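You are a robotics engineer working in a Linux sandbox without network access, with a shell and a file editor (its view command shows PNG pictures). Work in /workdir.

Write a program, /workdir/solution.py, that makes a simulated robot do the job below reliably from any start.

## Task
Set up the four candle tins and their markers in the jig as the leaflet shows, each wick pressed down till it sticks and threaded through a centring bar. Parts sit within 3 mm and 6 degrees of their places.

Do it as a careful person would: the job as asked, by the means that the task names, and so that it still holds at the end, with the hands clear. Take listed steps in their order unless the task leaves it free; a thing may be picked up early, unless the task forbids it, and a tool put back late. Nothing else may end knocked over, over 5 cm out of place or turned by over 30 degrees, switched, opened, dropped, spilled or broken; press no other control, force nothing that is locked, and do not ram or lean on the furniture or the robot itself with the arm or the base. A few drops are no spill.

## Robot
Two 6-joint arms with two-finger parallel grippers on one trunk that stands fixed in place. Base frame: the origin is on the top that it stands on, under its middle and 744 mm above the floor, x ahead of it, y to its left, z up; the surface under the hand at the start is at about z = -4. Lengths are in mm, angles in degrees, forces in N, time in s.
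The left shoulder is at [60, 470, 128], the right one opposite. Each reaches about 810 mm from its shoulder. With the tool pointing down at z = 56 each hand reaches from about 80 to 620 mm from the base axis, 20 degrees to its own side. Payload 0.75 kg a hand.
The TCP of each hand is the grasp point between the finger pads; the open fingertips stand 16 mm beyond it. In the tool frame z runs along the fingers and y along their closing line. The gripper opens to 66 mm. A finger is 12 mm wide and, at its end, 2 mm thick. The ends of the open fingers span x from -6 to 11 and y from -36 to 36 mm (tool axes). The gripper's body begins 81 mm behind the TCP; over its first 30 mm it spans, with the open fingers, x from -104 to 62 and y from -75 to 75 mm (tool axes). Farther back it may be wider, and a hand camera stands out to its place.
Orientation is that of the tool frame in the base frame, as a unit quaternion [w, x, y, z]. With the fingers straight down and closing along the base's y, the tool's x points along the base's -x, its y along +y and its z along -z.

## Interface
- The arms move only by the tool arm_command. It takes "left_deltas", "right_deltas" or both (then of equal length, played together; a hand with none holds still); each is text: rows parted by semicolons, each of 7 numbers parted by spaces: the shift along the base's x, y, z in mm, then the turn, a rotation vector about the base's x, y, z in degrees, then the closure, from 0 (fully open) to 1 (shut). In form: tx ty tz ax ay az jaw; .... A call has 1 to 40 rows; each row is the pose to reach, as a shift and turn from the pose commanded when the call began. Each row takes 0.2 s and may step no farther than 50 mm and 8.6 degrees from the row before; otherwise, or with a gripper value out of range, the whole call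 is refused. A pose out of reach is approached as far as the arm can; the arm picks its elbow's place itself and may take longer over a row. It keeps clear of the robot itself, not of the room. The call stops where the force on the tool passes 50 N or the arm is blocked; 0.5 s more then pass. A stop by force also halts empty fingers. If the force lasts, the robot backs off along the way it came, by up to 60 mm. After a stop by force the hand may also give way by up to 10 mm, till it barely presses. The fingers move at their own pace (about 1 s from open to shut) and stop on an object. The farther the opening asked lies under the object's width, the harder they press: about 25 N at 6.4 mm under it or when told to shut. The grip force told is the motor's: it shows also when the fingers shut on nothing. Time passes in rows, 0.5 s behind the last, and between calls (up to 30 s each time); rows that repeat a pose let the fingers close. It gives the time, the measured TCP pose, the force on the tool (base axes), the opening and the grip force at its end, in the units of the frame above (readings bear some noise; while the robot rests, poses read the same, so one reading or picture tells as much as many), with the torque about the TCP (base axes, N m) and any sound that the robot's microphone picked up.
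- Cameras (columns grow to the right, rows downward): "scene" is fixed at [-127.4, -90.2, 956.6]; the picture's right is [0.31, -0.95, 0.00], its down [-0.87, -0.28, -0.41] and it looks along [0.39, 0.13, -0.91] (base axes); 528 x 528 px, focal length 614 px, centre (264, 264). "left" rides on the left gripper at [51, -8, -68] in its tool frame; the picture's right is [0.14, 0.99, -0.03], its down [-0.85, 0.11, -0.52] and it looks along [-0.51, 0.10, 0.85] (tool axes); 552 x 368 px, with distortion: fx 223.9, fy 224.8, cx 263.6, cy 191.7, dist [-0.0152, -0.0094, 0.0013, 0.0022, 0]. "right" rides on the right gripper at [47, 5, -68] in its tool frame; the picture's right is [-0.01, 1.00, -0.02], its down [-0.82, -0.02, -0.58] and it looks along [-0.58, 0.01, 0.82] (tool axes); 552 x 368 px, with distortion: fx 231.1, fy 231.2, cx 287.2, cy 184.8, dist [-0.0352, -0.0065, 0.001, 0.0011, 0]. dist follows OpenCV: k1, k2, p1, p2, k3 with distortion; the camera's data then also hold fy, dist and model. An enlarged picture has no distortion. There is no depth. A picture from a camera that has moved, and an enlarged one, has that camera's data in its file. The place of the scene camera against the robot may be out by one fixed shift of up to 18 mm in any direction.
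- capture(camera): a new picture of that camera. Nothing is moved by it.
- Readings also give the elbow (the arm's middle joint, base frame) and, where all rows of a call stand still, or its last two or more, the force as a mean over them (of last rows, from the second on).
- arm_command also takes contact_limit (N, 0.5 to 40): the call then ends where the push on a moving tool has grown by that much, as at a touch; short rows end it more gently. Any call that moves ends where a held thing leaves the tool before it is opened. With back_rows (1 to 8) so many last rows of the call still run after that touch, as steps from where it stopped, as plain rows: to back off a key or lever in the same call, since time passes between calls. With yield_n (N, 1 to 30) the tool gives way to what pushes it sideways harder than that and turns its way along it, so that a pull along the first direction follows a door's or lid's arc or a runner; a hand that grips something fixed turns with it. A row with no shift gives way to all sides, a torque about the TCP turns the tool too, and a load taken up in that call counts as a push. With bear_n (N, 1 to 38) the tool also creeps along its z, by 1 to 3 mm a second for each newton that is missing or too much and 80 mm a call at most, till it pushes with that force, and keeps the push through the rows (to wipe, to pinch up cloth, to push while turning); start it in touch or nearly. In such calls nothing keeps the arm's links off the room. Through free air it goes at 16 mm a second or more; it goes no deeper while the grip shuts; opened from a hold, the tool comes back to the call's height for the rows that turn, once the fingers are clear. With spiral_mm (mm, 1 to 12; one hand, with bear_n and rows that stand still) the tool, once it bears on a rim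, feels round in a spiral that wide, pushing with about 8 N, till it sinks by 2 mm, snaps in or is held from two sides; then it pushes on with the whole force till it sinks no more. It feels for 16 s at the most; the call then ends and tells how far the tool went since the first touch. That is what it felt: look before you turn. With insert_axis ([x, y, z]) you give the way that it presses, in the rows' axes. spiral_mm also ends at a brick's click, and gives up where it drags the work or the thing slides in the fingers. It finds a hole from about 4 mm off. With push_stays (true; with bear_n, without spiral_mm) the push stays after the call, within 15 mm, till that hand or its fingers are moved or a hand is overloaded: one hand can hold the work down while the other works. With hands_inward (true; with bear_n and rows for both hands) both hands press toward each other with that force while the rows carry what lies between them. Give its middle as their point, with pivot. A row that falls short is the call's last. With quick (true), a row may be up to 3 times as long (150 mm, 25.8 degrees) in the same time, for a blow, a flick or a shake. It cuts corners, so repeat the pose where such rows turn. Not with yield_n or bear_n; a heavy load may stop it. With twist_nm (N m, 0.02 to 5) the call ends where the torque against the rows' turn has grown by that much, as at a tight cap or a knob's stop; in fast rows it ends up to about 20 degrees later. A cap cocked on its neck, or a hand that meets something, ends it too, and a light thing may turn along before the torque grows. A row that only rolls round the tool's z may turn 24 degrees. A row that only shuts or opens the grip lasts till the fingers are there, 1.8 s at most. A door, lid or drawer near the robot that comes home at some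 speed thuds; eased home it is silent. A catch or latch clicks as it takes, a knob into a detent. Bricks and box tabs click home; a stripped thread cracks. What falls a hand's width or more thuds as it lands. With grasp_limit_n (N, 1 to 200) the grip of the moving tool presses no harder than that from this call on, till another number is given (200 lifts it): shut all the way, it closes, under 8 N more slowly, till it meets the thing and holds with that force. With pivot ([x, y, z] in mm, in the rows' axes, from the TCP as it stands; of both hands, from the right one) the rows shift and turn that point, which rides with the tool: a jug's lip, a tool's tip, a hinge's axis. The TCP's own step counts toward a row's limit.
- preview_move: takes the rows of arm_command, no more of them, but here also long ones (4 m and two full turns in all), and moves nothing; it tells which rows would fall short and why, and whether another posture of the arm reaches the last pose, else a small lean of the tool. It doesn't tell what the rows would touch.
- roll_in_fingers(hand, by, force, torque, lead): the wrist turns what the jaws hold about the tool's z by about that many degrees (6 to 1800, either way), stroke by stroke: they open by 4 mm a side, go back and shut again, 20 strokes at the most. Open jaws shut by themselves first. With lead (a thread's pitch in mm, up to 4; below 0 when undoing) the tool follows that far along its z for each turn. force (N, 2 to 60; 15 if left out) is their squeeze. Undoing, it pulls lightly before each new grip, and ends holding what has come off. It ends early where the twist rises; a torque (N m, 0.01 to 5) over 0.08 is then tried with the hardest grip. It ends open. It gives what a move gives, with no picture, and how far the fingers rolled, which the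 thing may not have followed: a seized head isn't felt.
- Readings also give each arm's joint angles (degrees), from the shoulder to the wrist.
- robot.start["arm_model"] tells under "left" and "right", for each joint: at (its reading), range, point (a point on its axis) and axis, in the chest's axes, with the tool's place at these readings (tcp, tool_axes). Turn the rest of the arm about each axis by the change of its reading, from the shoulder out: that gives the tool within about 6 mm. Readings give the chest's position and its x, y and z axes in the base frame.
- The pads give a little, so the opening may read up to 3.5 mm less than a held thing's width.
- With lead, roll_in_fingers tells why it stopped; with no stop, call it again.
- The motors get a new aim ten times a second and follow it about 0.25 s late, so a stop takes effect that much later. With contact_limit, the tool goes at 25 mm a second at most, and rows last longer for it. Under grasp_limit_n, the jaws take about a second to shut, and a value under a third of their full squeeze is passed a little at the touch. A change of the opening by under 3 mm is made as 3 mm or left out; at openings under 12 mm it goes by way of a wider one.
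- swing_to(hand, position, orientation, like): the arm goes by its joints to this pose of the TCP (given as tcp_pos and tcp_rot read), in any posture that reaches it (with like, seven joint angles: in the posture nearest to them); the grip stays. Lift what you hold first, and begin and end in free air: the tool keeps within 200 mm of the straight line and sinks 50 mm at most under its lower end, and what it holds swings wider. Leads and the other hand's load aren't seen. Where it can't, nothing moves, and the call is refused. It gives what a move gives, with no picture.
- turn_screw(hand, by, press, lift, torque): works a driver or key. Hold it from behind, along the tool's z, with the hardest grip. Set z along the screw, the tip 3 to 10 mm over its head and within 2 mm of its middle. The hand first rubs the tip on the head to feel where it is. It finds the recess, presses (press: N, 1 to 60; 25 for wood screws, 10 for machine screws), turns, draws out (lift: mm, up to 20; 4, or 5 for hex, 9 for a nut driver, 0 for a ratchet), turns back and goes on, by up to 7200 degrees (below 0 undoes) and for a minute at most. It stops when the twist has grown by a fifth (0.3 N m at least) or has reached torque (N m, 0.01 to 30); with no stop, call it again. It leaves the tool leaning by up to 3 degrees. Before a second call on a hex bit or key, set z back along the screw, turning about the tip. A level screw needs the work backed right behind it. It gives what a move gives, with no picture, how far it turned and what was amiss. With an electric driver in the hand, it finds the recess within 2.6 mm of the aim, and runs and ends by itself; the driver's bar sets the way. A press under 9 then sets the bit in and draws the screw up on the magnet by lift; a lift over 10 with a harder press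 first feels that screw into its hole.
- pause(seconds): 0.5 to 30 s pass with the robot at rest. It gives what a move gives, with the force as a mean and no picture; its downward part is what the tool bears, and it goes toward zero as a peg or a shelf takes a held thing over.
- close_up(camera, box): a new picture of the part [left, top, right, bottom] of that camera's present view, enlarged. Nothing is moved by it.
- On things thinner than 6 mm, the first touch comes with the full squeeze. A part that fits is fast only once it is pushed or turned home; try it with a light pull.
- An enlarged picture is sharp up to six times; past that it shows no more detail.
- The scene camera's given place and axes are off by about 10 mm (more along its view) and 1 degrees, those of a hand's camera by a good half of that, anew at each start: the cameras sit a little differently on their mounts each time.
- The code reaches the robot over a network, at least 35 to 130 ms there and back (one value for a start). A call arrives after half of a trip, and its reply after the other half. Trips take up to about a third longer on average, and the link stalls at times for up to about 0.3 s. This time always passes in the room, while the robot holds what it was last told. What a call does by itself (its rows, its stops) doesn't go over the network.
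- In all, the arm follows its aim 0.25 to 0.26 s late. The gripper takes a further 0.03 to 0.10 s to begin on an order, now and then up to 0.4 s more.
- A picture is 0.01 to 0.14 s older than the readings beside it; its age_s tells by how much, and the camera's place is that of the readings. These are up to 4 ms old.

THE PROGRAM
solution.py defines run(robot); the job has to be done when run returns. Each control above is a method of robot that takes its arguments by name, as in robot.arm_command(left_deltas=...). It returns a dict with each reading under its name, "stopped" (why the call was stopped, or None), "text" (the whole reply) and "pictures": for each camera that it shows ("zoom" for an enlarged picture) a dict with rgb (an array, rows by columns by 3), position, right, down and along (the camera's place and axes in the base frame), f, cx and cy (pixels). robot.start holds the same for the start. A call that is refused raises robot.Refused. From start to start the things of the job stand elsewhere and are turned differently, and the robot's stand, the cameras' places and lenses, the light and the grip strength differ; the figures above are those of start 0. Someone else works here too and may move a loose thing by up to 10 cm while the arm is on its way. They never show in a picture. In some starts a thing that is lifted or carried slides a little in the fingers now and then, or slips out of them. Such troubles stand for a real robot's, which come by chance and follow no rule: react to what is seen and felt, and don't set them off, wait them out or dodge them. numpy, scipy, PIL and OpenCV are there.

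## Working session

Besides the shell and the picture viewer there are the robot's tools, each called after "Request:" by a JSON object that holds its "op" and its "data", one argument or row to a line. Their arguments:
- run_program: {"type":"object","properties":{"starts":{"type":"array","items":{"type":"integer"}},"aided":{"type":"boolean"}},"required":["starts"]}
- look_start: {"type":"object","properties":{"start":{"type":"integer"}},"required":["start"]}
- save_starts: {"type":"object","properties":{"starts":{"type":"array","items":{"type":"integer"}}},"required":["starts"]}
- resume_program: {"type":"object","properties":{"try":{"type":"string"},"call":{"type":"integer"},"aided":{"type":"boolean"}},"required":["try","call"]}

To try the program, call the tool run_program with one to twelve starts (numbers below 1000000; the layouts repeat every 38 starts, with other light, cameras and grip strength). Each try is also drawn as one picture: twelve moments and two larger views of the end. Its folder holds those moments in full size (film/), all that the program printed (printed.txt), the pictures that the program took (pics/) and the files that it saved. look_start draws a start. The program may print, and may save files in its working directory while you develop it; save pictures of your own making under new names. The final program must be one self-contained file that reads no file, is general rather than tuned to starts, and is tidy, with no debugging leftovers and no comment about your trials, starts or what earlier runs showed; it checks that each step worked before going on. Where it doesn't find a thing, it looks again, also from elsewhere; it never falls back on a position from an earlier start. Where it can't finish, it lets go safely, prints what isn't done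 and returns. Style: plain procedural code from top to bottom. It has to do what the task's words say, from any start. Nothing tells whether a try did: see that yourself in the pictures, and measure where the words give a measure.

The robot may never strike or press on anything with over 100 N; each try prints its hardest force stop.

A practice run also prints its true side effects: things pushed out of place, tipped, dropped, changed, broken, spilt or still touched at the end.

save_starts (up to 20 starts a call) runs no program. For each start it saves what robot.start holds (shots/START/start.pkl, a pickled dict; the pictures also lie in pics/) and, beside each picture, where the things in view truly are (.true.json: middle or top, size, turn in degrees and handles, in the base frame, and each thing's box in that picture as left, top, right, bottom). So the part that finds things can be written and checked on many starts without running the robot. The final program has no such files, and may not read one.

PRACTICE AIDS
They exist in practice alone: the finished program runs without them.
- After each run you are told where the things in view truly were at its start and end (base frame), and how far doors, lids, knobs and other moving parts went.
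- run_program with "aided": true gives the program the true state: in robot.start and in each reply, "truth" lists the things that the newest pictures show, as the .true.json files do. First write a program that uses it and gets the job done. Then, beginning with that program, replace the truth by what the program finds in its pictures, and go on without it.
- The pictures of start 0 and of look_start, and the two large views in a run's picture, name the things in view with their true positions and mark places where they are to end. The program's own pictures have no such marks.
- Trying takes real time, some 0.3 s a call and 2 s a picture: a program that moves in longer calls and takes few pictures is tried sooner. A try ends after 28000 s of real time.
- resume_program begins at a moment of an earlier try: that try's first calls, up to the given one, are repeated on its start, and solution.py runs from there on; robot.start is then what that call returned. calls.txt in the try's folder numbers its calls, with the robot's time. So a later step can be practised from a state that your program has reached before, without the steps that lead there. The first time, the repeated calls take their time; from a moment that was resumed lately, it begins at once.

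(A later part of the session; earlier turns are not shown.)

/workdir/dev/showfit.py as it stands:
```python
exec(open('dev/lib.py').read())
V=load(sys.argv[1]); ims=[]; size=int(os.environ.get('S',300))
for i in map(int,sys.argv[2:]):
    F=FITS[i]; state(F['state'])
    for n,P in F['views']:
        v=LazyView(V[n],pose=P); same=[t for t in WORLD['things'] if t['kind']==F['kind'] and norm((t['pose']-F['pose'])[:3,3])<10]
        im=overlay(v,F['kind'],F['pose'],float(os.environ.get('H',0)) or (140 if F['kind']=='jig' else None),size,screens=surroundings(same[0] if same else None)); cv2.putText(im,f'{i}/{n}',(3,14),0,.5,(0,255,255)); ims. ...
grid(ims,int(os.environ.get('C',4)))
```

Request:
{"op": "run_program", "data": {
  "starts": [17,10,20],
  "aided": true
}}

```text
start 17: the program ran to its end; ended at 1383 s after 837 calls; force stops 0; side effects: none; picture: runs/012_start17/film.png
truly, at the start (base frame, mm): wicking jig middle [290.0, 8.0, 10.0], turned 18.0 degrees; black candle tin middle [436.0, 314.0, 33.0], turned 56.0 degrees; black candle tin middle [374.0, 202.0, 33.0], turned 5.0 degrees; gold candle tin middle [299.0, 368.0, 24.0], turned 40.0 degrees; gold candle tin middle [277.0, 267.0, 33.0], turned 144.0 degrees; centring bar middle [127.0, -222.0, 4.0], turned -139.0 degrees; centring bar middle [415.0, -255.0, 4.0], turned 89.0 degrees; centring bar middle [374.0, -387.0, 13.0], turned -38.0 degrees; centring bar middle [308.0, -146.0, 3.0], turned -168.0 degrees; purple scent marker middle [190.0, 360.0, 13.0], turned -67.0 degrees; yellow scent marker middle [178.0, 221.0, 13.0], turned -42.0 degrees; tabbed wick middle [196.0, -199.0, 46.0], turned -88.0 degrees; tabbed wick middle [252.0, -213.0, 46.0], turned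 -124.0 degrees; tabbed wick middle [309.0, -227.0, 46.0], turned -95.0 degrees; tabbed wick middle [365.0, -241.0, 46.0], turned 126.0 degrees; wicking leaflet middle [562.0, -26.0, 128.0], turned -98.0 degrees
truly, at the end (base frame, mm): wicking jig middle [290.0, 8.0, 10.0], turned 18.0 degrees; black candle tin middle [212.0, 29.0, 33.0], turned 125.0 degrees; black candle tin middle [297.0, 56.0, 33.0], turned 8.0 degrees; gold candle tin middle [238.0, -53.0, 33.0], turned 151.0 degrees; gold candle tin middle [322.0, -28.0, 33.0], turned 102.0 degrees; centring bar middle [239.0, -54.0, 56.0], turned 17.0 degrees; centring bar middle [213.0, 29.0, 56.0], turned -163.0 degrees; centring bar middle [297.0, 56.0, 56.0], turned 17.0 degrees; centring bar middle [322.0, -28.0, 56.0], turned -163.0 degrees; purple scent marker middle [358.0, 76.0, 31.0], turned -7.0 degrees; yellow scent marker middle [385.0, -8.0, 31.0], turned 76.0 degrees; tabbed wick middle [297.0, 56.0, 52.0], turned 20.0 degrees; tabbed wick middle [212.0, 29.0, 52.0], turned -177.0 degrees; tabbed wick middle [322.0, -28.0, 52.0], turned 117.0 degrees; wick board middle [266.0, -279.0, 4.0], turned -104.0 degrees; tin board middle [349.0, 245.0, 4.0], turned -98.0 degrees

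start 10: the program ran to its end; ended at 1173 s after 695 calls; force stops 0; side effects: none; picture: runs/012_start10/film.png
truly, at the start (base frame, mm): wicking jig middle [216.0, 34.0, 8.0], turned 99.0 degrees; black candle tin middle [363.0, 374.0, 31.0], turned 28.0 degrees; black candle tin middle [374.0, 295.0, 31.0], turned -30.0 degrees; gold candle tin middle [249.0, 410.0, 31.0], turned -110.0 degrees; gold candle tin middle [248.0, 260.0, 31.0], turned -65.0 degrees; centring bar middle [216.0, -220.0, 12.0], turned -169.0 degrees; centring bar middle [295.0, -231.0, 18.0], turned -32.0 degrees; centring bar middle [469.0, -111.0, 2.0], turned 118.0 degrees; centring bar middle [410.0, -264.0, 18.0], turned -57.0 degrees; purple scent marker middle [94.0, 236.0, 4.0], turned 92.0 degrees; yellow scent marker middle [81.0, 277.0, 11.0], turned -154.0 degrees; tabbed wick middle [265.0, -149.0, 44.0], turned -59.0 degrees; tabbed wick middle [322.0, -155.0, 44.0], turned -116.0 degrees; tabbed wick middle [378.0, -161.0, 44.0], turned 178.0 degrees; tabbed wick middle [434.0, -167.0, 44.0], turned -7.0 degrees; tin board middle [293.0, 322.0, 2.0], turned -89.0 degrees
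truly, at the end (base frame, mm): wicking jig middle [216.0, 34.0, 8.0], turned 99.0 degrees; black candle tin middle [171.0, 46.0, 31.0], turned -27.0 degrees; black candle tin middle [185.0, -38.0, 31.0], turned 109.0 degrees; gold candle tin middle [255.0, 60.0, 31.0], turned 33.0 degrees; gold candle tin middle [268.0, -24.0, 31.0], turned 89.0 degrees; centring bar middle [268.0, -24.0, 53.0], turned 100.0 degrees; centring bar middle [171.0, 46.0, 53.0], turned 100.0 degrees; centring bar middle [185.0, -38.0, 53.0], turned -81.0 degrees; centring bar middle [255.0, 60.0, 53.0], turned -80.0 degrees; purple scent marker middle [161.0, 109.0, 29.0], turned 127.0 degrees; yellow scent marker middle [245.0, 123.0, 29.0], turned 35.0 degrees; tabbed wick middle [268.0, -24.0, 50.0], turned 119.0 degrees; tabbed wick middle [171.0, 46.0, 50.0], turned 69.0 degrees; tabbed wick middle [255.0, 60.0, 50.0], turned -139.0 degrees; tabbed wick middle [185.0, -38.0, 50.0], turned 14.0 degrees; tin board middle [293.0, 322.0, 2.0], turned -89.0 degrees

start 20: the program ran to its end; ended at 1594 s after 964 calls; force stops 0; side effects: none; picture: runs/012_start20/film.png
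truly, at the start (base frame, mm): wicking jig middle [350.0, 132.0, 6.0], turned 175.0 degrees; black candle tin middle [488.0, 444.0, 12.0], turned 139.0 degrees; black candle tin middle [384.0, 280.0, 29.0], turned -106.0 degrees; gold candle tin middle [394.0, 360.0, 29.0], turned -28.0 degrees; gold candle tin middle [482.0, 291.0, 29.0], turned 73.0 degrees; centring bar middle [152.0, -65.0, -1.0], turned -150.0 degrees; centring bar middle [316.0, -217.0, 17.0], turned 62.0 degrees; centring bar middle [370.0, -203.0, 17.0], turned -117.0 degrees; centring bar middle [455.0, -240.0, 12.0], turned -55.0 degrees; purple scent marker middle [194.0, 358.0, 2.0], turned 28.0 degrees; yellow scent marker middle [250.0, 435.0, 2.0], turned -171.0 degrees; tabbed wick middle [267.0, -110.0, 42.0], turned 169.0 degrees; tabbed wick middle [323.0, -119.0, 42.0], turned -84.0 degrees; tabbed wick middle [380.0, -127.0, 42.0], turned -63.0 degrees; tabbed wick middle [436.0, -136.0, 42.0], turned 56.0 degrees; wick board middle [342.0, -181.0, 0.0], turned -99.0 degrees
truly, at the end (base frame, mm): wicking jig middle [350.0, 132.0, 6.0], turned 175.0 degrees; black candle tin middle [328.0, 91.0, 29.0], turned -153.0 degrees; black candle tin middle [413.0, 83.0, 29.0], turned 148.0 degrees; gold candle tin middle [335.0, 175.0, 29.0], turned -48.0 degrees; gold candle tin middle [421.0, 167.0, 29.0], turned -152.0 degrees; centring bar middle [421.0, 168.0, 52.0], turned -6.0 degrees; centring bar middle [336.0, 175.0, 52.0], turned -5.0 degrees; centring bar middle [328.0, 92.0, 52.0], turned 175.0 degrees; centring bar middle [413.0, 84.0, 52.0], turned -5.0 degrees; purple scent marker middle [262.0, 97.0, 28.0], turned 33.0 degrees; yellow scent marker middle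 [271.0, 182.0, 28.0], turned -34.0 degrees; tabbed wick middle [421.0, 167.0, 48.0], turned 144.0 degrees; tabbed wick middle [335.0, 175.0, 48.0], turned 12.0 degrees; tabbed wick middle [413.0, 83.0, 48.0], turned -122.0 degrees; tabbed wick middle [328.0, 91.0, 48.0], turned -27.0 degrees; tin board middle [386.0, 328.0, 0.0], turned -97.0 degrees
```

```bash
cd /workdir && git init -q 2>/dev/null; cp -r src /tmp/src_bak2; python3 dev/summ.py 012
```

```text
== 012_start10
SURVEY@c67 travel:FAIL@c71 travel:FAIL@c71 id id id id id id id id id id id id id id
c204 gold tin: L1,0 83 j100 j88 | 80 75 79 chk 83(#6 1.1mm 2.1d)
c239 black tin: L0,0 85 j88 j87 | 68 64 67 chk 85
c272 gold tin: L1,0 71 j92 j89 | 77 75 82 chk 85
c304 black tin: L1,0 72 j82 j77 | 63 57 67 chk 92
c335 wick: R10,10 91 j94 j98 | 85 85 snap chk 69
c368 wick: R0,0 95 j100 j92 | 82 79 snap chk 87
c397 wick: R0,0 98 j94 j93 | 88 81 snap chk 79
c427 wick: R0,0 74 j98 j95 | 79(#49 2.4mm 2.7d) 87 snap chk 86
c458 bar: R0,0 97 j97 j84 | 86 79 84 chk 89
c489 bar: R1,0 99 j98 j93 | 78 68(#63 2.1mm 3.0d) 66 chk 90
c524 bar: R6,20 94 j94 j86 | 90 92 91 chk 86
c556 bar: R30,60>rest 93 | 78 83 77 id R50,40 88 j93 j96 | 92 92 87 chk 82
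c628 yellow marker: L1,0 95 j90 j84 | 83 87 84 chk 86
c661 purple marker: L41,50 90 j97 j96 | 97 90 96 chk 90 END 897s c695
== 012_start17
SURVEY@c65 id id id id id id id id id id id id id id
c202 gold tin: L1,0 82 j88 j84 | 85 82 78 chk 92
c235 gold tin: L16,10 62 j96 j89 | 82 71(#11 4.0mm 2.1d) 81(#12 2.3mm 1.8d) chk 88
c267 black tin: L0,0 73 j85 j90 | 75 72 73 chk 85
c297 black tin: L0,0 81 j98 j90 | 77 71 72 chk 87
c330 wick: R10,10 91 j97 j92(#30 2.9mm 0.1d) | 68(#31 2.1mm 0.5d) 84(#32 2.5mm 0.3d) snap chk 74
c367 wick: R0,0 93 j99 j76 | 86 82 snap chk 81
c399 wick: R0,0 88 j99 j90 | 84 87 snap chk 79
c433 wick: R0,0 98 j95 j93 | 88 88 snap chk 80
c466 bar: R7,20 92 j97 j94 | 83 77 69 chk 59
c497 bar: R30,60>rest 85 | 65(#60 0.6mm 4.0d) 66 60 id L50,40 89 j96 j93 | 96 94 94 chk 90
c564 bar: R30,60>rest 80 | 78 79 71 id L50,40 100 j99 j96 | 87 89 86 chk 86
c625 bar: R10,10>rest 86 | 80 71 67 id L30,60>rest 98 travel:FAIL@c666 put:FAIL@c666 SET_ASIDE@c666 | 94 89 85 set_aside:FAIL@c680 travel:FAIL@c687 id L31,60>rest 96 | 93 88 88 id L40,50 96 j84 j94 | 59(#96 0.5mm 2.1d) 52(#97 1.3mm 7.1d) 46(#98 3.3mm 3.8d) lower:FAIL@c743 | 83(#99 3.7mm 5.8d) 75 69(#101 1.2mm 2.5d) chk 88
c766 yellow marker: L1,0 90 j79 j83 | 91 89 96 chk 93
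c801 purple marker: L10,10 93 j100 j98 | 95(#113 2.3mm 0.9d) 92 91 chk 90 END 1076s c837
== 012_start20
SURVEY@c65 id id id id id id id id id id id id id id:None/bar id:None/bar id
c216 black tin: L1,0 56 j97 j78 | 60 62 61 chk 91
c255 gold tin: L0,0 83 j90 j82 | 83 79 stir 82 chk 90
c290 black tin: L1,0 68 j97 j73 | 64 62 65 chk 86
c325 gold tin: L1,0 75 j80 j79 | 79 84 82 chk 83
c358 wick: L20,20 86 j99 j96 | 86(#31 2.9mm 3.8d) 82(#32 6.2mm 1.7d) press:FAIL@c391 lower:FAIL@c391 | 84(#33 5.3mm 3.6d) 71(#34 5.2mm 3.1d) press:FAIL@c410 lower:FAIL@c410 | 82(#35 5.0mm 1.2d) 66(#36 2.7mm 3.4d) press:FAIL@c427 lower:FAIL@c427 | 75 58(#38 3.1mm 2.8d) press:FAIL@c443 lower:FAIL@c443 | 85(#39 5.8mm 7.4d) 75(#40 2.3mm 1.5d) press:FAIL@c459 lower:FAIL@c459 put:FAIL@c460 SET_ASIDE@c460 | 91(#41 4.2mm 5.5d) 88(#42 3.9mm 5.3d) 82(#43 2.0mm 2.9d) set_aside:FAIL@c475 id L0,0 90 j100 j92 | 81 61(#48 1.0mm 6.0d) press:FAIL@c513 lower:FAIL@c513 | 80(#49 1.3mm 6.2d) 83 snap chk 83
c537 wick: L30,30 58 j95 j93 | 89(#55 2.1mm 3.8d) 71 snap chk 85
c573 wick: R30,30 93 j77 j96 | 89 82 snap chk 84
c608 wick: R20,20 92 j83 j93 | 91 85 snap chk 88
c637 bar: L1,0 96 j98 j91 | 87 81 67 chk 85
c675 bar: R0,0>rest 99 | 83(#78 2.2mm 1.4d) 70 73 id L0,0 89 j85 j93 | 85 89 70 chk 85
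c738 bar: R39,60 54 j78 j80 | 94 92 89 chk 83
c775 bar: R40,40 86 j95 j94 | 92 lower:FAIL@c791 | 96 lower:FAIL@c794 | 94 lower:FAIL@c797 | 92 lower:FAIL@c800 | 93 lower:FAIL@c803 put:FAIL@c804 SET_ASIDE@c804 | 91 84 84 set_aside:FAIL@c821 id R40,50 88 j95 j90 | 95 93(#110 2.0mm 0.2d) 90(#111 1.9mm 0.2d) chk 88
c866 purple marker: L8,10>rest 79 | 72(#114 0.2mm 2.0d) 89 78 id R41,50 87 j90 j86 | 96 91 86 chk 95
c930 yellow marker: L32,60 90 j70 j84 | 92 87 stir 84 chk 94 END 1268s c964
```

```bash
cd /workdir && awk '/c358 /,/c411 /' runs/012_start20/log.txt | cut -c1-150 | tail -n +4; awk '/c490 /,/c531 /' runs/012_start20/log.txt | cut -c1-150; rm -f /tmp/m.png; python3 dev/showfit.py 012_start20 31 32 33 48 49 50
```

```text
[407 c358 v149] fill wick [-66.8 -42.9  27.4]t0.0 ...
[410 c359 v149]  plan #4 [424.4 168.2  48.5]t0.0 = <left wick[ 270.1 -109.9   43.1]t0.2 cost 0.9 lean 20,20 spot [-2.1  0.  20.1] -> [424.4 168.2  48.
[410 c359 v149]  take <left wick[ 270.1 -109.9   43.1]t0.2 cost 0.9 lean 20,20 spot [-2.1  0.  20.1] -> [424.4 168.2  48.5]t0.0 True> ...
[411 c360 v149]   grip left 18 17.7
[414 c362 v150]   fit 28 wick 0.86 shift [ 0.1 -0.1 -0. ] turn [0. 0. 0.] | true-est [ 0.7 -0.3 -0.3] tilt 0/0.2
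[416 c365 v150]   settle True 2 [-0.3  0.1 -0.4]
[417 c366 v150]   grip left 0 1.2
[418 c367 v150]  take = True
[418 c367 v150]  put left [424.4 168.2  48.5]t0.0 True ...
[430 c371 v151]   fit 29 jig 0.99 shift [-0.2 -0.2  0.2] turn [-0.  0.  0.] 
[430 c372 v152]   fit 30 jig 0.96 shift [-0.2  0.2 -0.2] turn [ 0. -0. -0.] 
[430 c372 v152]   lower left [424.2 168.   48.7]t0.0 True [ 0.1 -0.6  0.4]t0.0 ...
[431 c374 v154]    fit 31 wick 0.86 shift [-1.3 -2.4 -0.9] turn [ 3.6 -1.2  0. ] | true-est [1.  1.8 0.4] tilt 0/3.7
[435 c378 v156]    fit 32 wick 0.82 shift [-0.1 -1.1 -6.1] turn [ 1.6 -0.4  0.1] | true-est [1.4 3.1 6.4] tilt 4/1.8
[439 c384 v156]    settle True 6 [0.2 0.7 0. ]
[440 c385 v156]      follow 3 [-0.2  0.2  0.4]
[440 c385 v156]    ease_in left [419.7 175.4  89.3]t160.4 6 = True
[451 c391 v156]    press left = False
[451 c391 v156]   lower = False
[453 c392 v156]   lower left [424.2 168.   48.7]t0.0 True [ 0.1 -0.6  0.4]t0.0 ...
[454 c394 v158]    fit 33 wick 0.84 shift [1.8 0.3 5. ] turn [-0.3 -3.6 -0.2] | true-est [0.6 3.  0.7] tilt 5/3.0
[458 c398 v160]    fit 34 wick 0.71 shift [-0.8 -2.2 -4.6] turn [ 2.9 -1.1 -0.1] | true-est [1.4 4.7 4.9] tilt 6/3.0
[461 c403 v160]    settle True 5 [-0.2 -0.2  0.4]
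[462 c404 v160]      follow 3 [-0.2 -0.8 -0.6]
[462 c404 v160]    ease_in left [421.7 179.1  88.7]t163.5 6 = True
[477 c410 v160]    press left = False
[477 c410 v160]   lower = False
[479 c411 v160]   lower left [424.2 168.   48.7]t0.0 True [ 0.1 -0.6  0.4]t0.0 ...
[612 c490 v182]   grip left 0 1.4
[613 c491 v182]  take = True
[613 c491 v182]  put left [424.4 168.2  48.5]t0.0 True ...
[622 c494 v183]   fit 45 jig 1.00 shift [-0.2 -0.1  0.3] turn [ 0.   0.  -0.1] 
[623 c495 v184]   fit 46 jig 0.92 shift [-0.1  0.1 -0. ] turn [ 0.  0. -0.] 
[623 c495 v184]   lower left [424.3 168.1  48.8]t0.0 True [-0.1  0.1  0.3]t0.0 ...
[624 c497 v186]    fit 47 wick 0.81 shift [-0.3 -0.   0.2] turn [-0.1  0.4  0.1] | true-est [ 0.  -0.1  0.2] tilt 0/0.4
[629 c501 v188]    fit 48 wick 0.61 shift [-0.3 -0.4  0.9] turn [-5.   3.4 -0.2] | true-est [-0.1  0.4 -0.4] tilt 0/5.9
[633 c506 v188]    settle True 5 [-0.3  0.4 -1. ]
[635 c507 v188]      follow 3 [ 1.  -1.1  3.4]
[635 c507 v188]    ease_in left [418.8 165.7  83.1]t173.7 6 = True
[650 c513 v188]    press left = False
[650 c513 v188]   lower = False
[652 c514 v188]   lower left [424.3 168.1  48.8]t0.0 True [-0.1  0.1  0.3]t0.0 ...
[653 c516 v190]    fit 49 wick 0.80 shift [ 0.1  0.7 -1.1] turn [ 5.2 -3.4  0.1] | true-est [-0.2 -0.5  0.6] tilt 6/6.4
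[658 c520 v192]    fit 50 wick 0.83 shift [ 0.2 -0.4 -0.2] turn [ 0. -0. -0.] | true-est [-0.3  0.2  0.8] tilt 0/0.2
[660 c523 v192]    settle True 3 [ 0.3 -0.3 -0.4]
[662 c524 v192]      follow 3 [ 0.7 -1.8  2.1]
[662 c524 v192]    ease_in left [420.8 168.7  84.8]t179.8 6 = True
[671 c528 v192]      REPLY arm_command ['heard: snap']
[671 c528 v192]    press left = True
[671 c528 v192]   lower = True
[671 c528 v192]  put = True
[672 c529 v192]   grip left 18 17.4
[673 c530 v192]  let_go left = wick[425.  166.7  47.8]t0.1
[673 c530 v192]  check_seated wick[425.  166.7  47.8]t0.1 [-66.8 -42.9  27.4]t0.0 ...
[682 c537 v195]   fit 51 wick 0.83 shift [ 0.4 -1.2  0.3] turn [ 0.   0.1 -0. ] | true-est [ 0.  -0.3 -0. ] tilt 0/0.1
[682 c537 v195]  check_seated = True
[682 c537 v195] fill = True
[682 c537 v195] fill wick [ 19.1 -42.9  27.4]t0.0 ...
[686 c538 v195]  plan #3 [338.9 176.2  48.5]t0.0 = <left wick[ 326.5 -118.8   42.7]t0.2 cost 2.0 lean 30,30 spot [-3.   0.  20.6] -> [338.9 176.2  48.
[686 c538 v195]  take <left wick[ 326.5 -118.8   42.7]t0.2 cost 2.0 lean 30,30 spot [-3.   0.  20.6] -> [338.9 176.2  48.5]t0.0 True> ...
[687 c539 v195]   grip left 18 17.4
[691 c541 v196]   fit 52 wick 0.58 shift [ 0.1  0.2 -0. ] turn [ 0. -0.  0.] | true-est [0.3 0.3 0.1] tilt 0/0.2
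[692 c543 v196]   settle True 1 [-0.1 -0.3  0.3]
[693 c544 v196]   grip left 0 1.1
[695 c545 v196]  take = True
[695 c545 v196]  put left [338.9 176.2  48.5]t0.0 True ...
[708 c549 v197]   fit 53 jig 0.95 shift [-0.   0.1  0.1] turn [-0. -0.  0.] 
[709 c550 v198]   fit 54 jig 0.93 shift [ 0.   0.1 -0.1] turn [0. 0. 0.] 
[709 c550 v198]   lower left [338.8 176.4  48.6]t0.0 True [-0.   0.   0.2]t0.0 ...
[710 c552 v200]    fit 55 wick 0.89 shift [-1.1 -1.2 -1.3] turn [ 3.8 -0.2 -0.1] | true-est [0.5 0.4 2. ] tilt 0/3.7
[714 c556 v202]    fit 56 wick 0.71 shift [-0.1 -1.  -1. ] turn [ 1.4 -0.3 -0.1] | true-est [-0.2  1.9  3. ] tilt 4/1.4
[718 c560 v202]    settle True 4 [-0.4 -0.6 -0.7]
[719 c561 v202]      follow 3 [0.8 0.1 0.2]
[719 c561 v202]    ease_in left [332.1 182.3  83.2]t149.6 6 = True
[727 c564 v202]      REPLY arm_command ['heard: snap']
[727 c564 v202]    press left = True
[727 c564 v202]   lower = True
[727 c564 v202]  put = True
[728 c565 v202]   grip left 18 17.4
[730 c566 v202]  let_go left = wick[340.  177.   46.5]t0.3
[730 c566 v202]  check_seated wick[340.  177.   46.5]t0.3 [ 19.1 -42.9  27.4]t0.0 ...
[737 c573 v205]   fit 57 wick 0.85 shift [-0.4  0.9  0.5] turn [-0.   0.1 -0. ] | true-est [ 0.4 -0.4 -0.2] tilt 0/0.1
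[737 c573 v205]  check_seated = True
[737 c573 v205] fill = True
[737 c573 v205] fill wick [-66.8  42.9  27.4]t0.0 ...
[740 c574 v205]  plan (wick[ 383.1 -127.1   43.6]t0.3 wick[ 439.6 -136.    43.5]t0.1) [416.4  82.7  48.5]t0.0 = <right wick[ 383.1 -127.1   43.6]t0.3 
[740 c574 v205]  take <right wick[ 383.1 -127.1   43.6]t0.3 cost 2.0 lean 30,30 spot [ 3.   0.  20.6] -> [416.4  82.7  48.5]t0.0 True> ...
[742 c575 v205]   grip right 18 17.4
[744 c577 v206]   fit 58 wick 0.93 shift [ 0.  0. -0.] turn [ 0.  0. -0.] | true-est [ 0.7 -0.3 -0.8] tilt 0/0.3
[745 c579 v206]   settle True 1 [ 0.2 -0.5 -0.3]
[747 c580 v206]   grip right 0 1.1
[748 c581 v206]  take = True
[748 c581 v206]  put right [416.4  82.7  48.5]t0.0 True ...
[755 c584 v207]   fit 59 jig 0.77 shift [-0.2 -0.3  0.4] turn [ 0.  0. -0.] 
[755 c585 v208]   fit 60 jig 0.96 shift [-0.1 -0.2 -0.2] turn [ 0. -0.  0.] 
[755 c585 v208]   lower right [416.1  82.4  48.9]t0.0 True [-0.2  0.2  0.8]t0.0 ...
[757 c587 v210]    fit 61 wick 0.89 shift [-0.2 -0.1 -0.5] turn [ 0.2 -0.1  0. ] | true-est [-0.1  0.5 -0.3] tilt 0/0.3
[761 c591 v212]    fit 62 wick 0.82 shift [ 0.  -0.1 -0.3] turn [-0.1 -0.1 -0. ] | true-est [ 0.   0.4 -0.6] tilt 0/0.3
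[766 c597 v212]    settle True 6 [0.3 0.5 0.6]
[768 c598 v212]       REPLY arm_command ['heard: snap']
[768 c598 v212]      follow 3 [0.9 0.5 1.4]
[768 c598 v212]    ease_in right [415.1  81.4  86. ]t150.2 6 = True
[770 c599 v212]    press right = True
[770 c599 v212]   lower = True
[770 c599 v212]  put = True
[771 c600 v212]   grip right 18 17.4
[772 c601 v212]  let_go right = wick[417.3  83.1  48.8]t0.4
[772 c601 v212]  check_seated wick[417.3  83.1  48.8]t0.4 [-66.8  42.9  27.4]t0.0 ...
[782 c608 v215]   fit 63 wick 0.84 shift [0.6 0.5 0.7] turn [-0.1 -0.1  0.1] | true-est [-0.1 -0.5 -0.4] tilt 0/0.1
[782 c608 v215]  check_seated = True
[782 c608 v215] fill = True
[782 c608 v215] fill wick [19.1 42.9 27.4]t0.0 ...
[784 c609 v215]  plan (wick[ 439.6 -136.    43.5]t0.1) [330.8  90.7  48.5]t0.0 = <right wick[ 439.6 -136.    43.5]t0.1 cost 0.9 lean 20,20 spot [ 2.1 
[784 c609 v215]  take <right wick[ 439.6 -136.    43.5]t0.1 cost 0.9 lean 20,20 spot [ 2.1  0.  20.1] -> [330.8  90.7  48.5]t0.0 True> ...
[785 c610 v215]   grip right 18 17.4
[787 c612 v216]   fit 64 wick 0.92 shift [ 0.  -0.2 -0.1] turn [-0.  0. -0.] | true-est [ 0.2 -0.1 -0.6] tilt 0/0.1
[789 c614 v216]   settle True 1 [-0.3  0.3 -1.2]
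[790 c615 v216]   grip right 0 1.4
[792 c616 v216]  take = True
[792 c616 v216]  put right [330.8  90.7  48.5]t0.0 True ...
[799 c619 v217]   fit 65 jig 0.83 shift [ 0.1 -0.1 -0.1] turn [-0. -0. -0.] 
[799 c620 v218]   fit 66 jig 0.93 shift [-0.2 -0.1 -0.2] turn [ 0. -0. -0.] 
[799 c620 v218]   lower right [330.9  90.7  48.4]t0.0 True [0.2 0.1 0.2]t0.0 ...
[801 c622 v220]    fit 67 wick 0.91 shift [-0.5 -0.4 -0.1] turn [-0.3  0.2  0.1] | true-est [ 0.  -0.6  0.1] tilt 0/0.4
[805 c626 v222]    fit 68 wick 0.85 shift [-0.1 -0.3  0.7] turn [ 0.1 -0.2  0. ] | true-est [-0.4 -0.1  0.3] tilt 0/0.3
[805 c626 v222]    settle True 0 [0.1 0.  0.1]
[807 c627 v222]       REPLY arm_command ['heard: snap']
[807 c627 v222]      follow 3 [0.1 0.9 2. ]
[807 c627 v222]    ease_in right [331.5  91.3  84.3]t159.8 6 = True
[809 c628 v222]    press right = True
[809 c628 v222]   lower = True
[809 c628 v222]  put = True
[811 c629 v222]   grip right 18 17.4
[812 c630 v222]  let_go right = wick[331.2  91.8  48.9]t0.3
[812 c630 v222]  check_seated wick[331.2  91.8  48.9]t0.3 [19.1 42.9 27.4]t0.0 ...
[820 c637 v225]   fit 69 wick 0.88 shift [-0.3  0.1  0.2] turn [-0.1 -0.  -0. ] | true-est [ 0.3 -0.1  0.1] tilt 0/0.1
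[820 c637 v225]  check_seated = True
[820 c637 v225] fill = True
[820 c637 v225] fill bar [-66.8 -42.9  31.5]t0.0 ...
[823 c638 v225]  plan #4 [424.4 168.2  52.6]t0.0 = <left bar[155.  -64.6  -0.5]t1.0 cost 1.7 lean 1,0 spot [ 0.  0. -1.] -> [424.4 168.2  52.6]t0.0 Tr
[823 c638 v225]  take <left bar[155.  -64.6  -0.5]t1.0 cost 1.7 lean 1,0 spot [ 0.  0. -1.] -> [424.4 168.2  52.6]t0.0 True> ...
[824 c639 v225]   grip left 32 32.5
[827 c641 v226]   fit 70 bar 0.96 shift [ 0.2 -0.5  0. ] turn [ 0.  0. -0.] | true-est [ 0.6 -0.3  0.3] tilt 0/1.0
[830 c646 v226]   settle True 4 [ 0.4 -0.1 -1.2]
[831 c647 v226]   grip left 0 16.3
[833 c648 v226]  take = True
[833 c648 v226]  put left [424.4 168.2  52.6]t0.0 True ...
[843 c651 v227]   fit 71 jig 0.98 shift [-0.   0.1  0. ] turn [-0. -0. -0.] 
[843 c652 v228]   fit 72 jig 0.91 shift [-0.3 -0.3  0.1] turn [ 0. -0. -0.] 
[843 c652 v228]   lower left [424.4 168.3  52.6]t0.0 True [0.3 0.3 0.1]t0.0 ...
[845 c654 v230]    fit 73 bar 0.87 shift [-0.1  0.1  1.8] turn [-0.7 -0.2 -0.2] | true-est [-0.4  0.   0.4] tilt 0/0.9
[848 c658 v232]    fit 74 bar 0.81 shift [ 0.2 -0.3  0.1] turn [ 0.2 -0.  -0. ] | true-est [ 0.1 -0.4 -0.6] tilt 1/0.2
[852 c662 v232]    settle True 4 [ 0.4 -0.   1. ]
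[853 c663 v232]      follow 3 [ 0.7 -0.3  0.8]
[856 c664 v232]      follow 7 [ 0.3 -0.5  1.6]
[856 c664 v232]    ease_in left [428.  167.9  65.7]t179.4 41 = True
[857 c666 v234]    fit 75 bar 0.67 shift [0.  0.2 0.2] turn [ 0.5 -0.   0.1] | true-est [ 0.1 -0.3 -0.1] tilt 1/0.5
[857 c666 v234]   lower = True
[857 c666 v234]  put = True
[859 c667 v234]   grip left 24 24.3
[860 c668 v234]  let_go left = bar[424.8 168.   52.9]t0.5
[860 c668 v234]  check_seated bar[424.8 168.   52.9]t0.5 [-66.8 -42.9  31.5]t0.0 ...
[866 c675 v237]   fit 76 bar 0.85 shift [ 0.4 -0.6  0.2] turn [ 0.2 -0.3 -0.2] | true-est [0.1 0.1 0. ] tilt 0/0.3
[866 c675 v237]  check_seated = True
[866 c675 v237] fill = True
[866 c675 v237] fill bar [ 19.1 -42.9  31.5]t0.0 ...
[878 c676 v237]  plan #3 [338.9 176.2  52.6]t0.0 = <right bar[ 319.  -216.8   17.5]t0.0 cost 13.6 lean 0,0 spot [ 0.  0. -1.] -> [160.    0.    0.1]t0
[878 c676 v237]  take <right bar[ 319.  -216.8   17.5]t0.0 cost 13.6 lean 0,0 spot [ 0.  0. -1.] -> [160.    0.    0.1]t0.0 False> ...
[882 c677 v237]   grip right 32 32.5
[885 c679 v238]   fit 77 bar 0.99 shift [-0.6  0.1 -0. ] turn [-0. -0. -0.] | true-est [ 0.4 -0.6  0.3] tilt 0/0.0
[886 c680 v238]   settle True 0 [ 0.2 -0.4  0.5]
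[887 c681 v238]   grip right 0 16.1
[890 c682 v238]  take = True
[890 c682 v238]  put right [160.    0.    0.1]t0.0 False ...
[901 c684 v238]   lower right [160.    0.    0.1]t0.0 False [0. 0. 0.]t0.0 ...
[902 c686 v240]    fit 78 bar 0.83 shift [-0.  -0.3 -2.2] turn [-1.1  0.9  0.2] | true-est [ 0.5 -0.3 -0.9] tilt 0/1.6
[907 c690 v242]    fit 79 bar 0.70 shift [ 0.3 -0.3 -0.3] turn [ 0.1  0.  -0. ] | true-est [ 0.1 -0.6 -0.7] tilt 1/0.2
[910 c694 v242]    settle True 4 [0.3 0.2 0.3]
[912 c695 v242]      follow 3 [-0.1  0.4  2.1]
[912 c695 v242]    ease_in right [162.7  -1.5  17.5]t178.7 6 = True
[913 c697 v244]    fit 80 bar 0.73 shift [-0.2 -0.  -0. ] turn [-0.1  0.5 -0.1] | true-est [ 0.2 -0.7  0.1] tilt 1/0.5
[913 c697 v244]   lower = True
[913 c697 v244]  put = True
[914 c698 v244]   grip right 32 32.0
[915 c699 v244]  let_go right = bar[159.7   0.4   0.7]t0.5
[927 c706 v247]  identify bar [159.7   0.4   0.7] #3 = bar[159.7   0.4   0.2]t0.2
[930 c707 v247]  plan #3 [338.9 176.2  52.6]t0.0 = <left bar[159.7   0.4   0.2]t0.2 cost 1.2 lean 0,0 spot [ 0.  0. -1.] -> [338.9 176.2  52.6]t0.0 Tr
[930 c707 v247]  take <left bar[159.7   0.4   0.2]t0.2 cost 1.2 lean 0,0 spot [ 0.  0. -1.] -> [338.9 176.2  52.6]t0.0 True> ...
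[931 c708 v247]   grip left 32 32.3
[935 c710 v248]   fit 81 bar 0.89 shift [-0. -0. -0.] turn [-0. -0. -0.] | true-est [ 0.2 -0.7 -0.4] tilt 0/0.2
[936 c712 v248]   settle True 1 [0.5 0.2 0.2]
[937 c713 v248]   grip left 0 16.1
[939 c714 v248]  take = True
[939 c714 v248]  put left [338.9 176.2  52.6]t0.0 True ...
[950 c717 v249]   fit 82 jig 0.85 shift [ 0.2  0.  -0. ] turn [-0. -0. -0.] 
[950 c718 v250]   fit 83 jig 0.93 shift [ 0.  -0.1 -0.2] turn [ 0. -0. -0.] 
[950 c718 v250]   lower left [339.1 176.3  52.6]t0.0 True [0.1 0.2 0.2]t0.0 ...
[952 c720 v252]    fit 84 bar 0.85 shift [-0.1 -0.1  0.3] turn [-0.8  0.3 -0.2] | true-est [-0.6 -0.1  0.3] tilt 0/0.8
[955 c724 v254]    fit 85 bar 0.89 shift [ 0.  -0.1  0.1] turn [-0.1  0.1 -0. ] | true-est [-0.8  0.3  0.1] tilt 1/0.1
[957 c725 v254]    settle True 1 [ 0.1 -0.2  0.1]
[958 c726 v254]      follow 3 [ 0.8 -1.1  0.2]
[962 c727 v254]      follow 7 [ 0.5 -1.7  1.9]
[962 c727 v254]    ease_in left [335.4 176.6  67.2]t179.1 41 = True
[964 c729 v256]    fit 86 bar 0.70 shift [-0.1  0.2  0.1] turn [ 0.8 -0.3  0.2] | true-est [-0.6 -0.1 -0.3] tilt 0/0.6
[964 c729 v256]   lower = True
[964 c729 v256]  put = True
[966 c730 v256]   grip left 32 32.0
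[966 c731 v256]  let_go left = bar[339.5 174.7  53.1]t0.6
[966 c731 v256]  check_seated bar[339.5 174.7  53.1]t0.6 [ 19.1 -42.9  31.5]t0.0 ...
[973 c738 v259]   fit 87 bar 0.85 shift [ 0.7 -1.4  0.5] turn [-0.2  0.3  0.1] | true-est [ 0.3 -0.1 -0.3] tilt 0/0.3
[973 c738 v259]  check_seated = True
[973 c738 v259] fill = True
[973 c738 v259] fill bar [-66.8  42.9  31.5]t0.0 ...
[976 c739 v259]  plan (bar[ 459.1 -240.1   12.4]t33.0 bar[ 373.3 -203.    17.3]t1.4) [416.4  82.7  52.6]t0.0 = <right bar[ 459.1 -240.1   12.4]t33.0 c
[976 c739 v259]  take <right bar[ 459.1 -240.1   12.4]t33.0 cost 10.7 lean 39,60 spot [-30.2   0.   -0.3] -> [416.4  82.7  52.6]t0.0 True> ...
[977 c740 v259]   grip right 32 32.0
[980 c742 v260]   fit 88 bar 0.54 shift [-0.4 -0.1 -0.1] turn [-0. -0. -0.] | true-est [ 0.2 -1.1  0.5] tilt 33/33.0
[982 c745 v260]   settle True 2 [ 0.1 -0.7  0.2]
[983 c746 v260]   grip right 0 15.9
[985 c747 v260]  take = True
[985 c747 v260]  put right [416.4  82.7  52.6]t0.0 True ...
[991 c750 v261]   fit 89 jig 0.78 shift [0.6 0.1 0.1] turn [ 0.  -0.  -0.1] 
[992 c751 v262]   fit 90 jig 0.80 shift [-0.1  0.2 -0.2] turn [-0.  -0.  -0.1] 
[992 c751 v262]   lower right [416.9  82.7  52.7]t0.0 True [ 0.7 -0.2  0.3]t0.0 ...
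[993 c753 v264]    fit 91 bar 0.94 shift [ 0.6 -0.6 -0.9] turn [-0.2  0.7 -0.7] | true-est [-0.9  0.3  0.6] tilt 1/0.7
[996 c757 v266]    fit 92 bar 0.92 shift [ 0.1  0.2 -0.2] turn [ 0.2 -0.1  0.1] | true-est [-1.2 -0.1  0.2] tilt 1/0.3
[1000 c762 v266]    settle True 5 [ 0.  -0.3  1.5]
[1001 c763 v266]      follow 3 [ 0.5  0.1 -1.4]
[1004 c764 v266]      follow 7 [0.4 0.5 1.4]
[1004 c764 v266]    ease_in right [374.   86.6  64.3]t119.5 41 = True
[1005 c766 v268]    fit 93 bar 0.89 shift [-0.1 -0.3 -0.1] turn [-0.1  0.1  0. ] | true-est [-0.4  0.6  0. ] tilt 1/0.2
[1005 c766 v268]   lower = True
[1005 c766 v268]  put = True
[1007 c767 v268]   grip right 32 32.0
[1008 c768 v268]  let_go right = bar[417.3  83.1  52.8]t0.2
[1008 c768 v268]  check_seated bar[417.3  83.1  52.8]t0.2 [-66.8  42.9  31.5]t0.0 ...
[1016 c775 v271]   fit 94 bar 0.83 shift [0.1 0.8 0.2] turn [-0.4  0.   0.8] | true-est [ 0.4  0.2 -0. ] tilt 0/0.4
[1016 c775 v271]  check_seated = True
[1016 c775 v271] fill = True
[1016 c775 v271] fill bar [19.1 42.9 31.5]t0.0 ...
[1018 c776 v271]  plan (bar[ 373.3 -203.    17.3]t1.4) [330.8  90.7  52.6]t0.0 = <right bar[ 373.3 -203.    17.3]t1.4 cost 9.2 lean 40,40 spot [30.5  
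[1018 c776 v271]  take <right bar[ 373.3 -203.    17.3]t1.4 cost 9.2 lean 40,40 spot [30.5  0.  -0.7] -> [330.8  90.7  52.6]t0.0 True> ...
[1019 c777 v271]   grip right 32 32.0
[1023 c779 v272]   fit 95 bar 0.86 shift [-0.6  0.  -0.1] turn [-0. -0. -0.] | true-est [ 0.1 -0.3  0.7] tilt 0/1.4
[1025 c782 v272]   settle True 2 [-0.2 -0.6 -0.1]
[1026 c783 v272]   grip right 0 15.9
[1028 c784 v272]  take = True
[1028 c784 v272]  put right [330.8  90.7  52.6]t0.0 True ...
[1041 c788 v273]   fit 96 jig 0.95 shift [0.1 0.1 0.1] turn [-0. -0.  0.] 
[1041 c789 v274]   fit 97 jig 0.94 shift [-0.  -0.1 -0. ] turn [ 0. -0.  0.] 
[1041 c789 v274]   lower right [330.9  90.8  52.7]t0.0 True [0.1 0.4 0.1]t0.0 ...
[1042 c791 v276]    fit 98 bar 0.92 shift [0.3 0.5 0.4] turn [-0.3 -1.2  1.2] | true-est [-0.4 -0.   0.4] tilt 1/1.1
[1042 c791 v276]   lower = False
[1043 c792 v276]   lower right [330.9  90.8  52.7]t0.0 True [0.1 0.4 0.1]t0.0 ...
[1045 c794 v278]    fit 99 bar 0.96 shift [ 0.1 -0.1 -0.4] turn [ 0.2  0.1 -0.1] | true-est [-0.5 -0.2 -0. ] tilt 1/1.1
[1045 c794 v278]   lower = False
[1046 c795 v278]   lower right [330.9  90.8  52.7]t0.0 True [0.1 0.4 0.1]t0.0 ...
[1047 c797 v280]    fit 100 bar 0.94 shift [-0.2 -0.   0.7] turn [-0.2  0.1 -0. ] | true-est [-0.3  0.1 -0.1] tilt 1/1.0
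[1047 c797 v280]   lower = False
[1048 c798 v280]   lower right [330.9  90.8  52.7]t0.0 True [0.1 0.4 0.1]t0.0 ...
[1049 c800 v282]    fit 101 bar 0.92 shift [ 0.2  0.1 -0.4] turn [ 0.2 -0.   0. ] | true-est [-0.2 -0.8 -0.2] tilt 1/0.9
[1049 c800 v282]   lower = False
[1050 c801 v282]   lower right [330.9  90.8  52.7]t0.0 True [0.1 0.4 0.1]t0.0 ...
[1052 c803 v284]    fit 102 bar 0.93 shift [ 0.   0.  -0.1] turn [ 0. -0. -0.] | true-est [-0.3 -0.1 -0.2] tilt 1/0.9
[1052 c803 v284]   lower = False
[1053 c804 v284]  put = False
[1053 c804 v284]  set_aside right ...
[1055 c805 v284]   put right [160.    0.   26.9]t90.0 False ...
[1063 c807 v284]    lower right [160.    0.   26.9]t90.0 False [0. 0. 0.]t0.0 ...
[1064 c809 v286]     fit 103 bar 0.91 shift [-0.  -0.3  0.3] turn [-0.3  0.1  0.1] | true-est [ 0.5 -0.4 -0.3] tilt 90/89.6
[1068 c813 v288]     fit 104 bar 0.84 shift [ 0.1 -0.1 -0.1] turn [0.  0.  0.1] | true-est [-0.2 -0.5 -0.2] tilt 90/89.9
[1072 c818 v288]     settle True 5 [ 0.1 -0.6 -0.5]
[1073 c819 v288]       follow 3 [1.1 0.5 1.5]
[1073 c819 v288]     ease_in right [164.9  -8.2  70.5]t128.8 6 = True
[1074 c821 v290]     fit 105 bar 0.84 shift [-0.1 -0.1  0.1] turn [ 0.  -0.   0.1] | true-est [-0.3 -0.7 -0.1] tilt 90/89.8
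[1074 c821 v290]    lower = True
[1074 c821 v290]   put = True
[1074 c821 v290]  set_aside = None
[1075 c822 v290]   grip right 32 32.0
[1075 c823 v290]  let_go right = bar[161.2   0.4  27. ]t89.8
[1085 c830 v293]  identify bar [161.2   0.4  27. ] #3 = bar[161.2   0.   26.8]t89.9
[1089 c831 v293]  plan (bar[161.2   0.   26.8]t89.9) [330.8  90.7  52.6]t0.0 = <right bar[161.2   0.   26.8]t89.9 cost 6.8 lean 40,50 spot [30.3  0.  
[1089 c831 v293]  take <right bar[161.2   0.   26.8]t89.9 cost 6.8 lean 40,50 spot [30.3  0.  -0.5] -> [330.8  90.7  52.6]t0.0 True> ...
[1090 c832 v293]   grip right 32 32.0
[1092 c834 v294]   fit 106 bar 0.88 shift [0.1 0.3 0.1] turn [-0. -0.  0.] | true-est [-0.5 -0.6 -0.1] tilt 90/89.9
[1093 c835 v294]   settle True 0 [-0.5 -0.1  0.2]
[1094 c836 v294]   grip right 0 15.9
[1095 c837 v294]  take = True
[1095 c837 v294]  put right [330.8  90.7  52.6]t0.0 True ...
[1103 c840 v295]   fit 107 jig 0.95 shift [0.3 0.2 0. ] turn [-0. -0. -0.] 
[1103 c841 v296]   fit 108 jig 0.90 shift [-0.3 -0.1 -0.3] turn [-0. -0. -0.] 
[1103 c841 v296]   lower right [331.1  91.   52.6]t0.0 True [0.6 0.4 0.4]t0.0 ...
[1104 c843 v298]    fit 109 bar 0.95 shift [ 0.3  0.3 -0.3] turn [-0.7 -0.   0.4] | true-est [-0.5 -0.5 -0. ] tilt 1/0.8
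[1108 c847 v300]    fit 110 bar 0.93 shift [-0.2 -0.2 -2. ] turn [-0.2  0.1 -0. ] | true-est [ 0.5  0.  -0.4] tilt 1/0.6
[1112 c853 v300]    settle True 6 [0.  0.6 1.1]
[1113 c854 v300]      follow 3 [-0.1  0.7 -1.7]
[1115 c855 v300]      follow 7 [ 0.6  0.5 -0.5]
[1115 c855 v300]    ease_in right [286.2  95.3  61.8]t130.0 41 = True
[1116 c857 v302]    fit 111 bar 0.90 shift [ 0.1 -0.3  1.9] turn [-0.   0.1 -0.2] | true-est [-0.1  0.1 -0.1] tilt 1/0.3
[1116 c857 v302]   lower = True
[1116 c857 v302]  put = True
[1118 c858 v302]   grip right 32 32.0
[1119 c859 v302]  let_go right = bar[331.9  91.5  52.9]t0.3
[1119 c859 v302]  check_seated bar[331.9  91.5  52.9]t0.3 [19.1 42.9 31.5]t0.0 ...
[1126 c866 v305]   fit 112 bar 0.88 shift [ 0.9  0.7 -0. ] turn [-0.3  0.1  0.4] | true-est [0.1 0.3 0.2] tilt 0/0.4
[1126 c866 v305]  check_seated = True
[1126 c866 v305] fill = True
[1126 c866 v305] fill purple marker [84.  42.9  7.2]t0.0 ...
[1137 c867 v305]  plan (purple marker[198.3 358.1   2.6]t91.8) [266.2  96.8  28.3]t0.0 = <left purple marker[198.3 358.1   2.6]t91.8 cost 19.5 lean 8,
[1137 c867 v305]  take <left purple marker[198.3 358.1   2.6]t91.8 cost 19.5 lean 8,10 spot [-2.   0.   6.1] -> [100. 120.   3.]t90.0 False> ...
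[1141 c868 v305]   grip left 36 36.0
[1143 c870 v306]   fit 113 marker 0.79 shift [0.3 0.  0. ] turn [ 0. -0. -0.] | true-est [-0.7 -0.4  0.2] tilt 90/91.8
[1144 c872 v306]   settle True 1 [0.8 0.1 0.5]
[1145 c873 v306]   grip left 0 19.4
[1146 c874 v306]  take = True
[1146 c874 v306]  put left [100. 120.   3.]t90.0 False ...
[1157 c876 v306]   lower left [100. 120.   3.]t90.0 False [0. 0. 0.]t0.0 ...
[1158 c878 v308]    fit 114 marker 0.72 shift [ 0.1 -0.2 -0.1] turn [-1.7 -1.1 -0.3] | true-est [-0.3 -0.2  0.5] tilt 88/88.1
[1161 c882 v310]    fit 115 marker 0.89 shift [-0.  -0.1  0.5] turn [0.4 0.2 0.1] | true-est [ 0.3 -0.6 -0.2] tilt 90/90.2
[1162 c883 v310]    settle True 1 [-0.1 -0.2 -0.2]
[1163 c884 v310]      follow 3 [1.  0.3 1.5]
[1163 c884 v310]    ease_in left [100.  120.3  15.7]t171.6 6 = True
[1165 c886 v312]    fit 116 marker 0.78 shift [-0.2  0.   0.2] turn [0.4 0.1 0.2] | true-est [ 0.  -0.6 -0.3] tilt 90/90.1
[1165 c886 v312]   lower = True
[1165 c886 v312]  put = True
[1166 c887 v312]   grip left 36 36.4
[1166 c888 v312]  let_go left = purple marker[100.8 120.3   3.1]t90.1
[1176 c895 v315]  identify marker [100.8 120.3   3.1] #3 = purple marker[101.2 120.2   2.8]t90.8
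[1180 c896 v315]  plan (purple marker[101.2 120.2   2.8]t90.8) [266.2  96.8  28.3]t0.0 = <right purple marker[101.2 120.2   2.8]t90.8 cost 6.4 lean 41
[1180 c896 v315]  take <right purple marker[101.2 120.2   2.8]t90.8 cost 6.4 lean 41,50 spot [-1.5  0.   4.4] -> [266.2  96.8  28.3]t0.0 True> ...
[1181 c897 v315]   grip right 36 36.0
[1183 c899 v316]   fit 117 marker 0.87 shift [0.  0.1 0. ] turn [-0. -0.  0.] | true-est [-0.4 -0.6 -0. ] tilt 90/90.8
[1186 c903 v316]   settle True 3 [-0.1 -0.3 -1.3]
[1187 c904 v316]   grip right 0 19.4
[1188 c905 v316]  take = True
[1188 c905 v316]  put right [266.2  96.8  28.3]t0.0 True ...
[1197 c908 v317]   fit 118 jig 0.90 shift [0.  0.2 0.2] turn [-0. -0.  0.] 
[1197 c909 v318]   fit 119 jig 0.86 shift [-0.4  0.4 -0.5] turn [-0.  0. -0.] 
[1197 c909 v318]   lower right [266.3  97.   28.4]t0.0 True [ 0.6 -0.4  0.4]t0.0 ...
[1198 c911 v320]    fit 120 marker 0.96 shift [-1.4 -0.9 -0.4] turn [ 0.7 -0.4 -0. ] | true-est [ 0.3 -0.1 -0.8] tilt 0/0.7
[1202 c915 v322]    fit 121 marker 0.91 shift [-0.1 -0.5 -0.3] turn [-0.4 -0.1  0. ] | true-est [ 0.5 -0.3  0.1] tilt 1/0.4
[1204 c917 v322]    settle True 2 [-0.2 -0.2 -0.7]
[1205 c918 v322]      follow 3 [-0.2 -0.2  0. ]
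[1207 c919 v322]      follow 3 [-0.1 -0.   1.6]
[1207 c919 v322]    ease_in right [258.6  89.3  41.2]t130.6 14 = True
[1208 c921 v324]    fit 122 marker 0.86 shift [0.1 0.1 0.2] turn [ 0.   0.4 -0.1] | true-est [-0.4 -0.4  0.1] tilt 1/0.7
[1208 c921 v324]   lower = True
[1208 c921 v324]  put = True
[1210 c922 v324]   grip right 36 36.4
[1211 c923 v324]  let_go right = purple marker[266.3  97.   28.7]t0.7
[1211 c923 v324]  check_seated purple marker[266.3  97.   28.7]t0.7 [84.  42.9  7.2]t0.0 ...
[1220 c930 v327]   fit 123 marker 0.95 shift [ 0.   0.5 -0.1] turn [ 0.2  0.5 -0. ] | true-est [-0.4 -0.5  0.7] tilt 0/0.6
[1220 c930 v327]  check_seated = True
[1220 c930 v327] fill = True
[1220 c930 v327] fill yellow marker [ 84.  -42.9   7.2]t0.0 ...
[1223 c931 v327]  plan (yellow marker[254.1 434.3   3.2]t91.0) [274.3 182.3  28.3]t0.0 = <left yellow marker[254.1 434.3   3.2]t91.0 cost 10.6 lean 32
[1223 c931 v327]  take <left yellow marker[254.1 434.3   3.2]t91.0 cost 10.6 lean 32,60 spot [1.7 0.  4.7] -> [274.3 182.3  28.3]t0.0 True> ...
[1224 c932 v327]   grip left 26 26.4
[1226 c934 v328]   fit 124 marker 0.90 shift [0.2 0.1 0. ] turn [0. 0. 0.] | true-est [-0.4  0.3 -0.4] tilt 90/91.0
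[1228 c937 v328]   settle True 2 [ 0.5 -0.5 -0. ]
[1229 c938 v328]   grip left 0 19.4
[1230 c939 v328]  take = True
[1230 c939 v328]  put left [274.3 182.3  28.3]t0.0 True ...
[1239 c942 v329]   fit 125 jig 0.70 shift [ 0.3 -0.2  0.1] turn [ 0. -0.  0.] 
[1239 c943 v330]   fit 126 jig 0.84 shift [-0.1 -0.2 -0.1] turn [ 0. -0.  0.] 
[1239 c943 v330]   lower left [274.5 182.   28.4]t0.0 True [ 0.4 -0.1  0.2]t0.0 ...
[1240 c945 v332]    fit 127 marker 0.92 shift [ 0.3 -0.2 -1.1] turn [ 0.1 -0.4 -0.1] | true-est [-0.2  0.1  0.1] tilt 1/0.2
[1244 c949 v334]    fit 128 marker 0.87 shift [-0.1  0.  -0.1] turn [ 0.5  0.1 -0. ] | true-est [-0.7 -0.5 -0.4] tilt 1/0.3
[1244 c949 v334]    settle True 0 [ 0.1 -0.2 -0.1]
[1246 c950 v334]      follow 3 [ 0.3 -0.3  4. ]
[1251 c951 v334]     follow 10 [ 0.2  0.2 -0.2]
[1253 c952 v334]      follow 3 [ 0.3 -0.2  1.5]
[1253 c952 v334]    ease_in left [264.5 185.   45.6]t120.1 14 = True
[1255 c954 v336]    fit 129 marker 0.84 shift [-0.2  0.   0.4] turn [ 0.3  1.2 -0. ] | true-est [ 0.2 -0.2  0. ] tilt 1/1.0
[1255 c954 v336]   lower = True
[1255 c954 v336]  put = True
[1257 c955 v336]   grip left 36 36.3
[1258 c956 v336]  let_go left = yellow marker[274.7 181.9  28.8]t1.0
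[1258 c956 v336]  check_seated yellow marker[274.7 181.9  28.8]t1.0 [ 84.  -42.9   7.2]t0.0 ...
[1267 c963 v339]   fit 130 marker 0.94 shift [ 0.2 -0.2  0. ] turn [ 0.3  0.5 -0. ] | true-est [ 0.4 -0.4  0.5] tilt 0/0.5
[1267 c963 v339]  check_seated = True
[1267 c963 v339] fill = True
[1268 c964 v339] END
```

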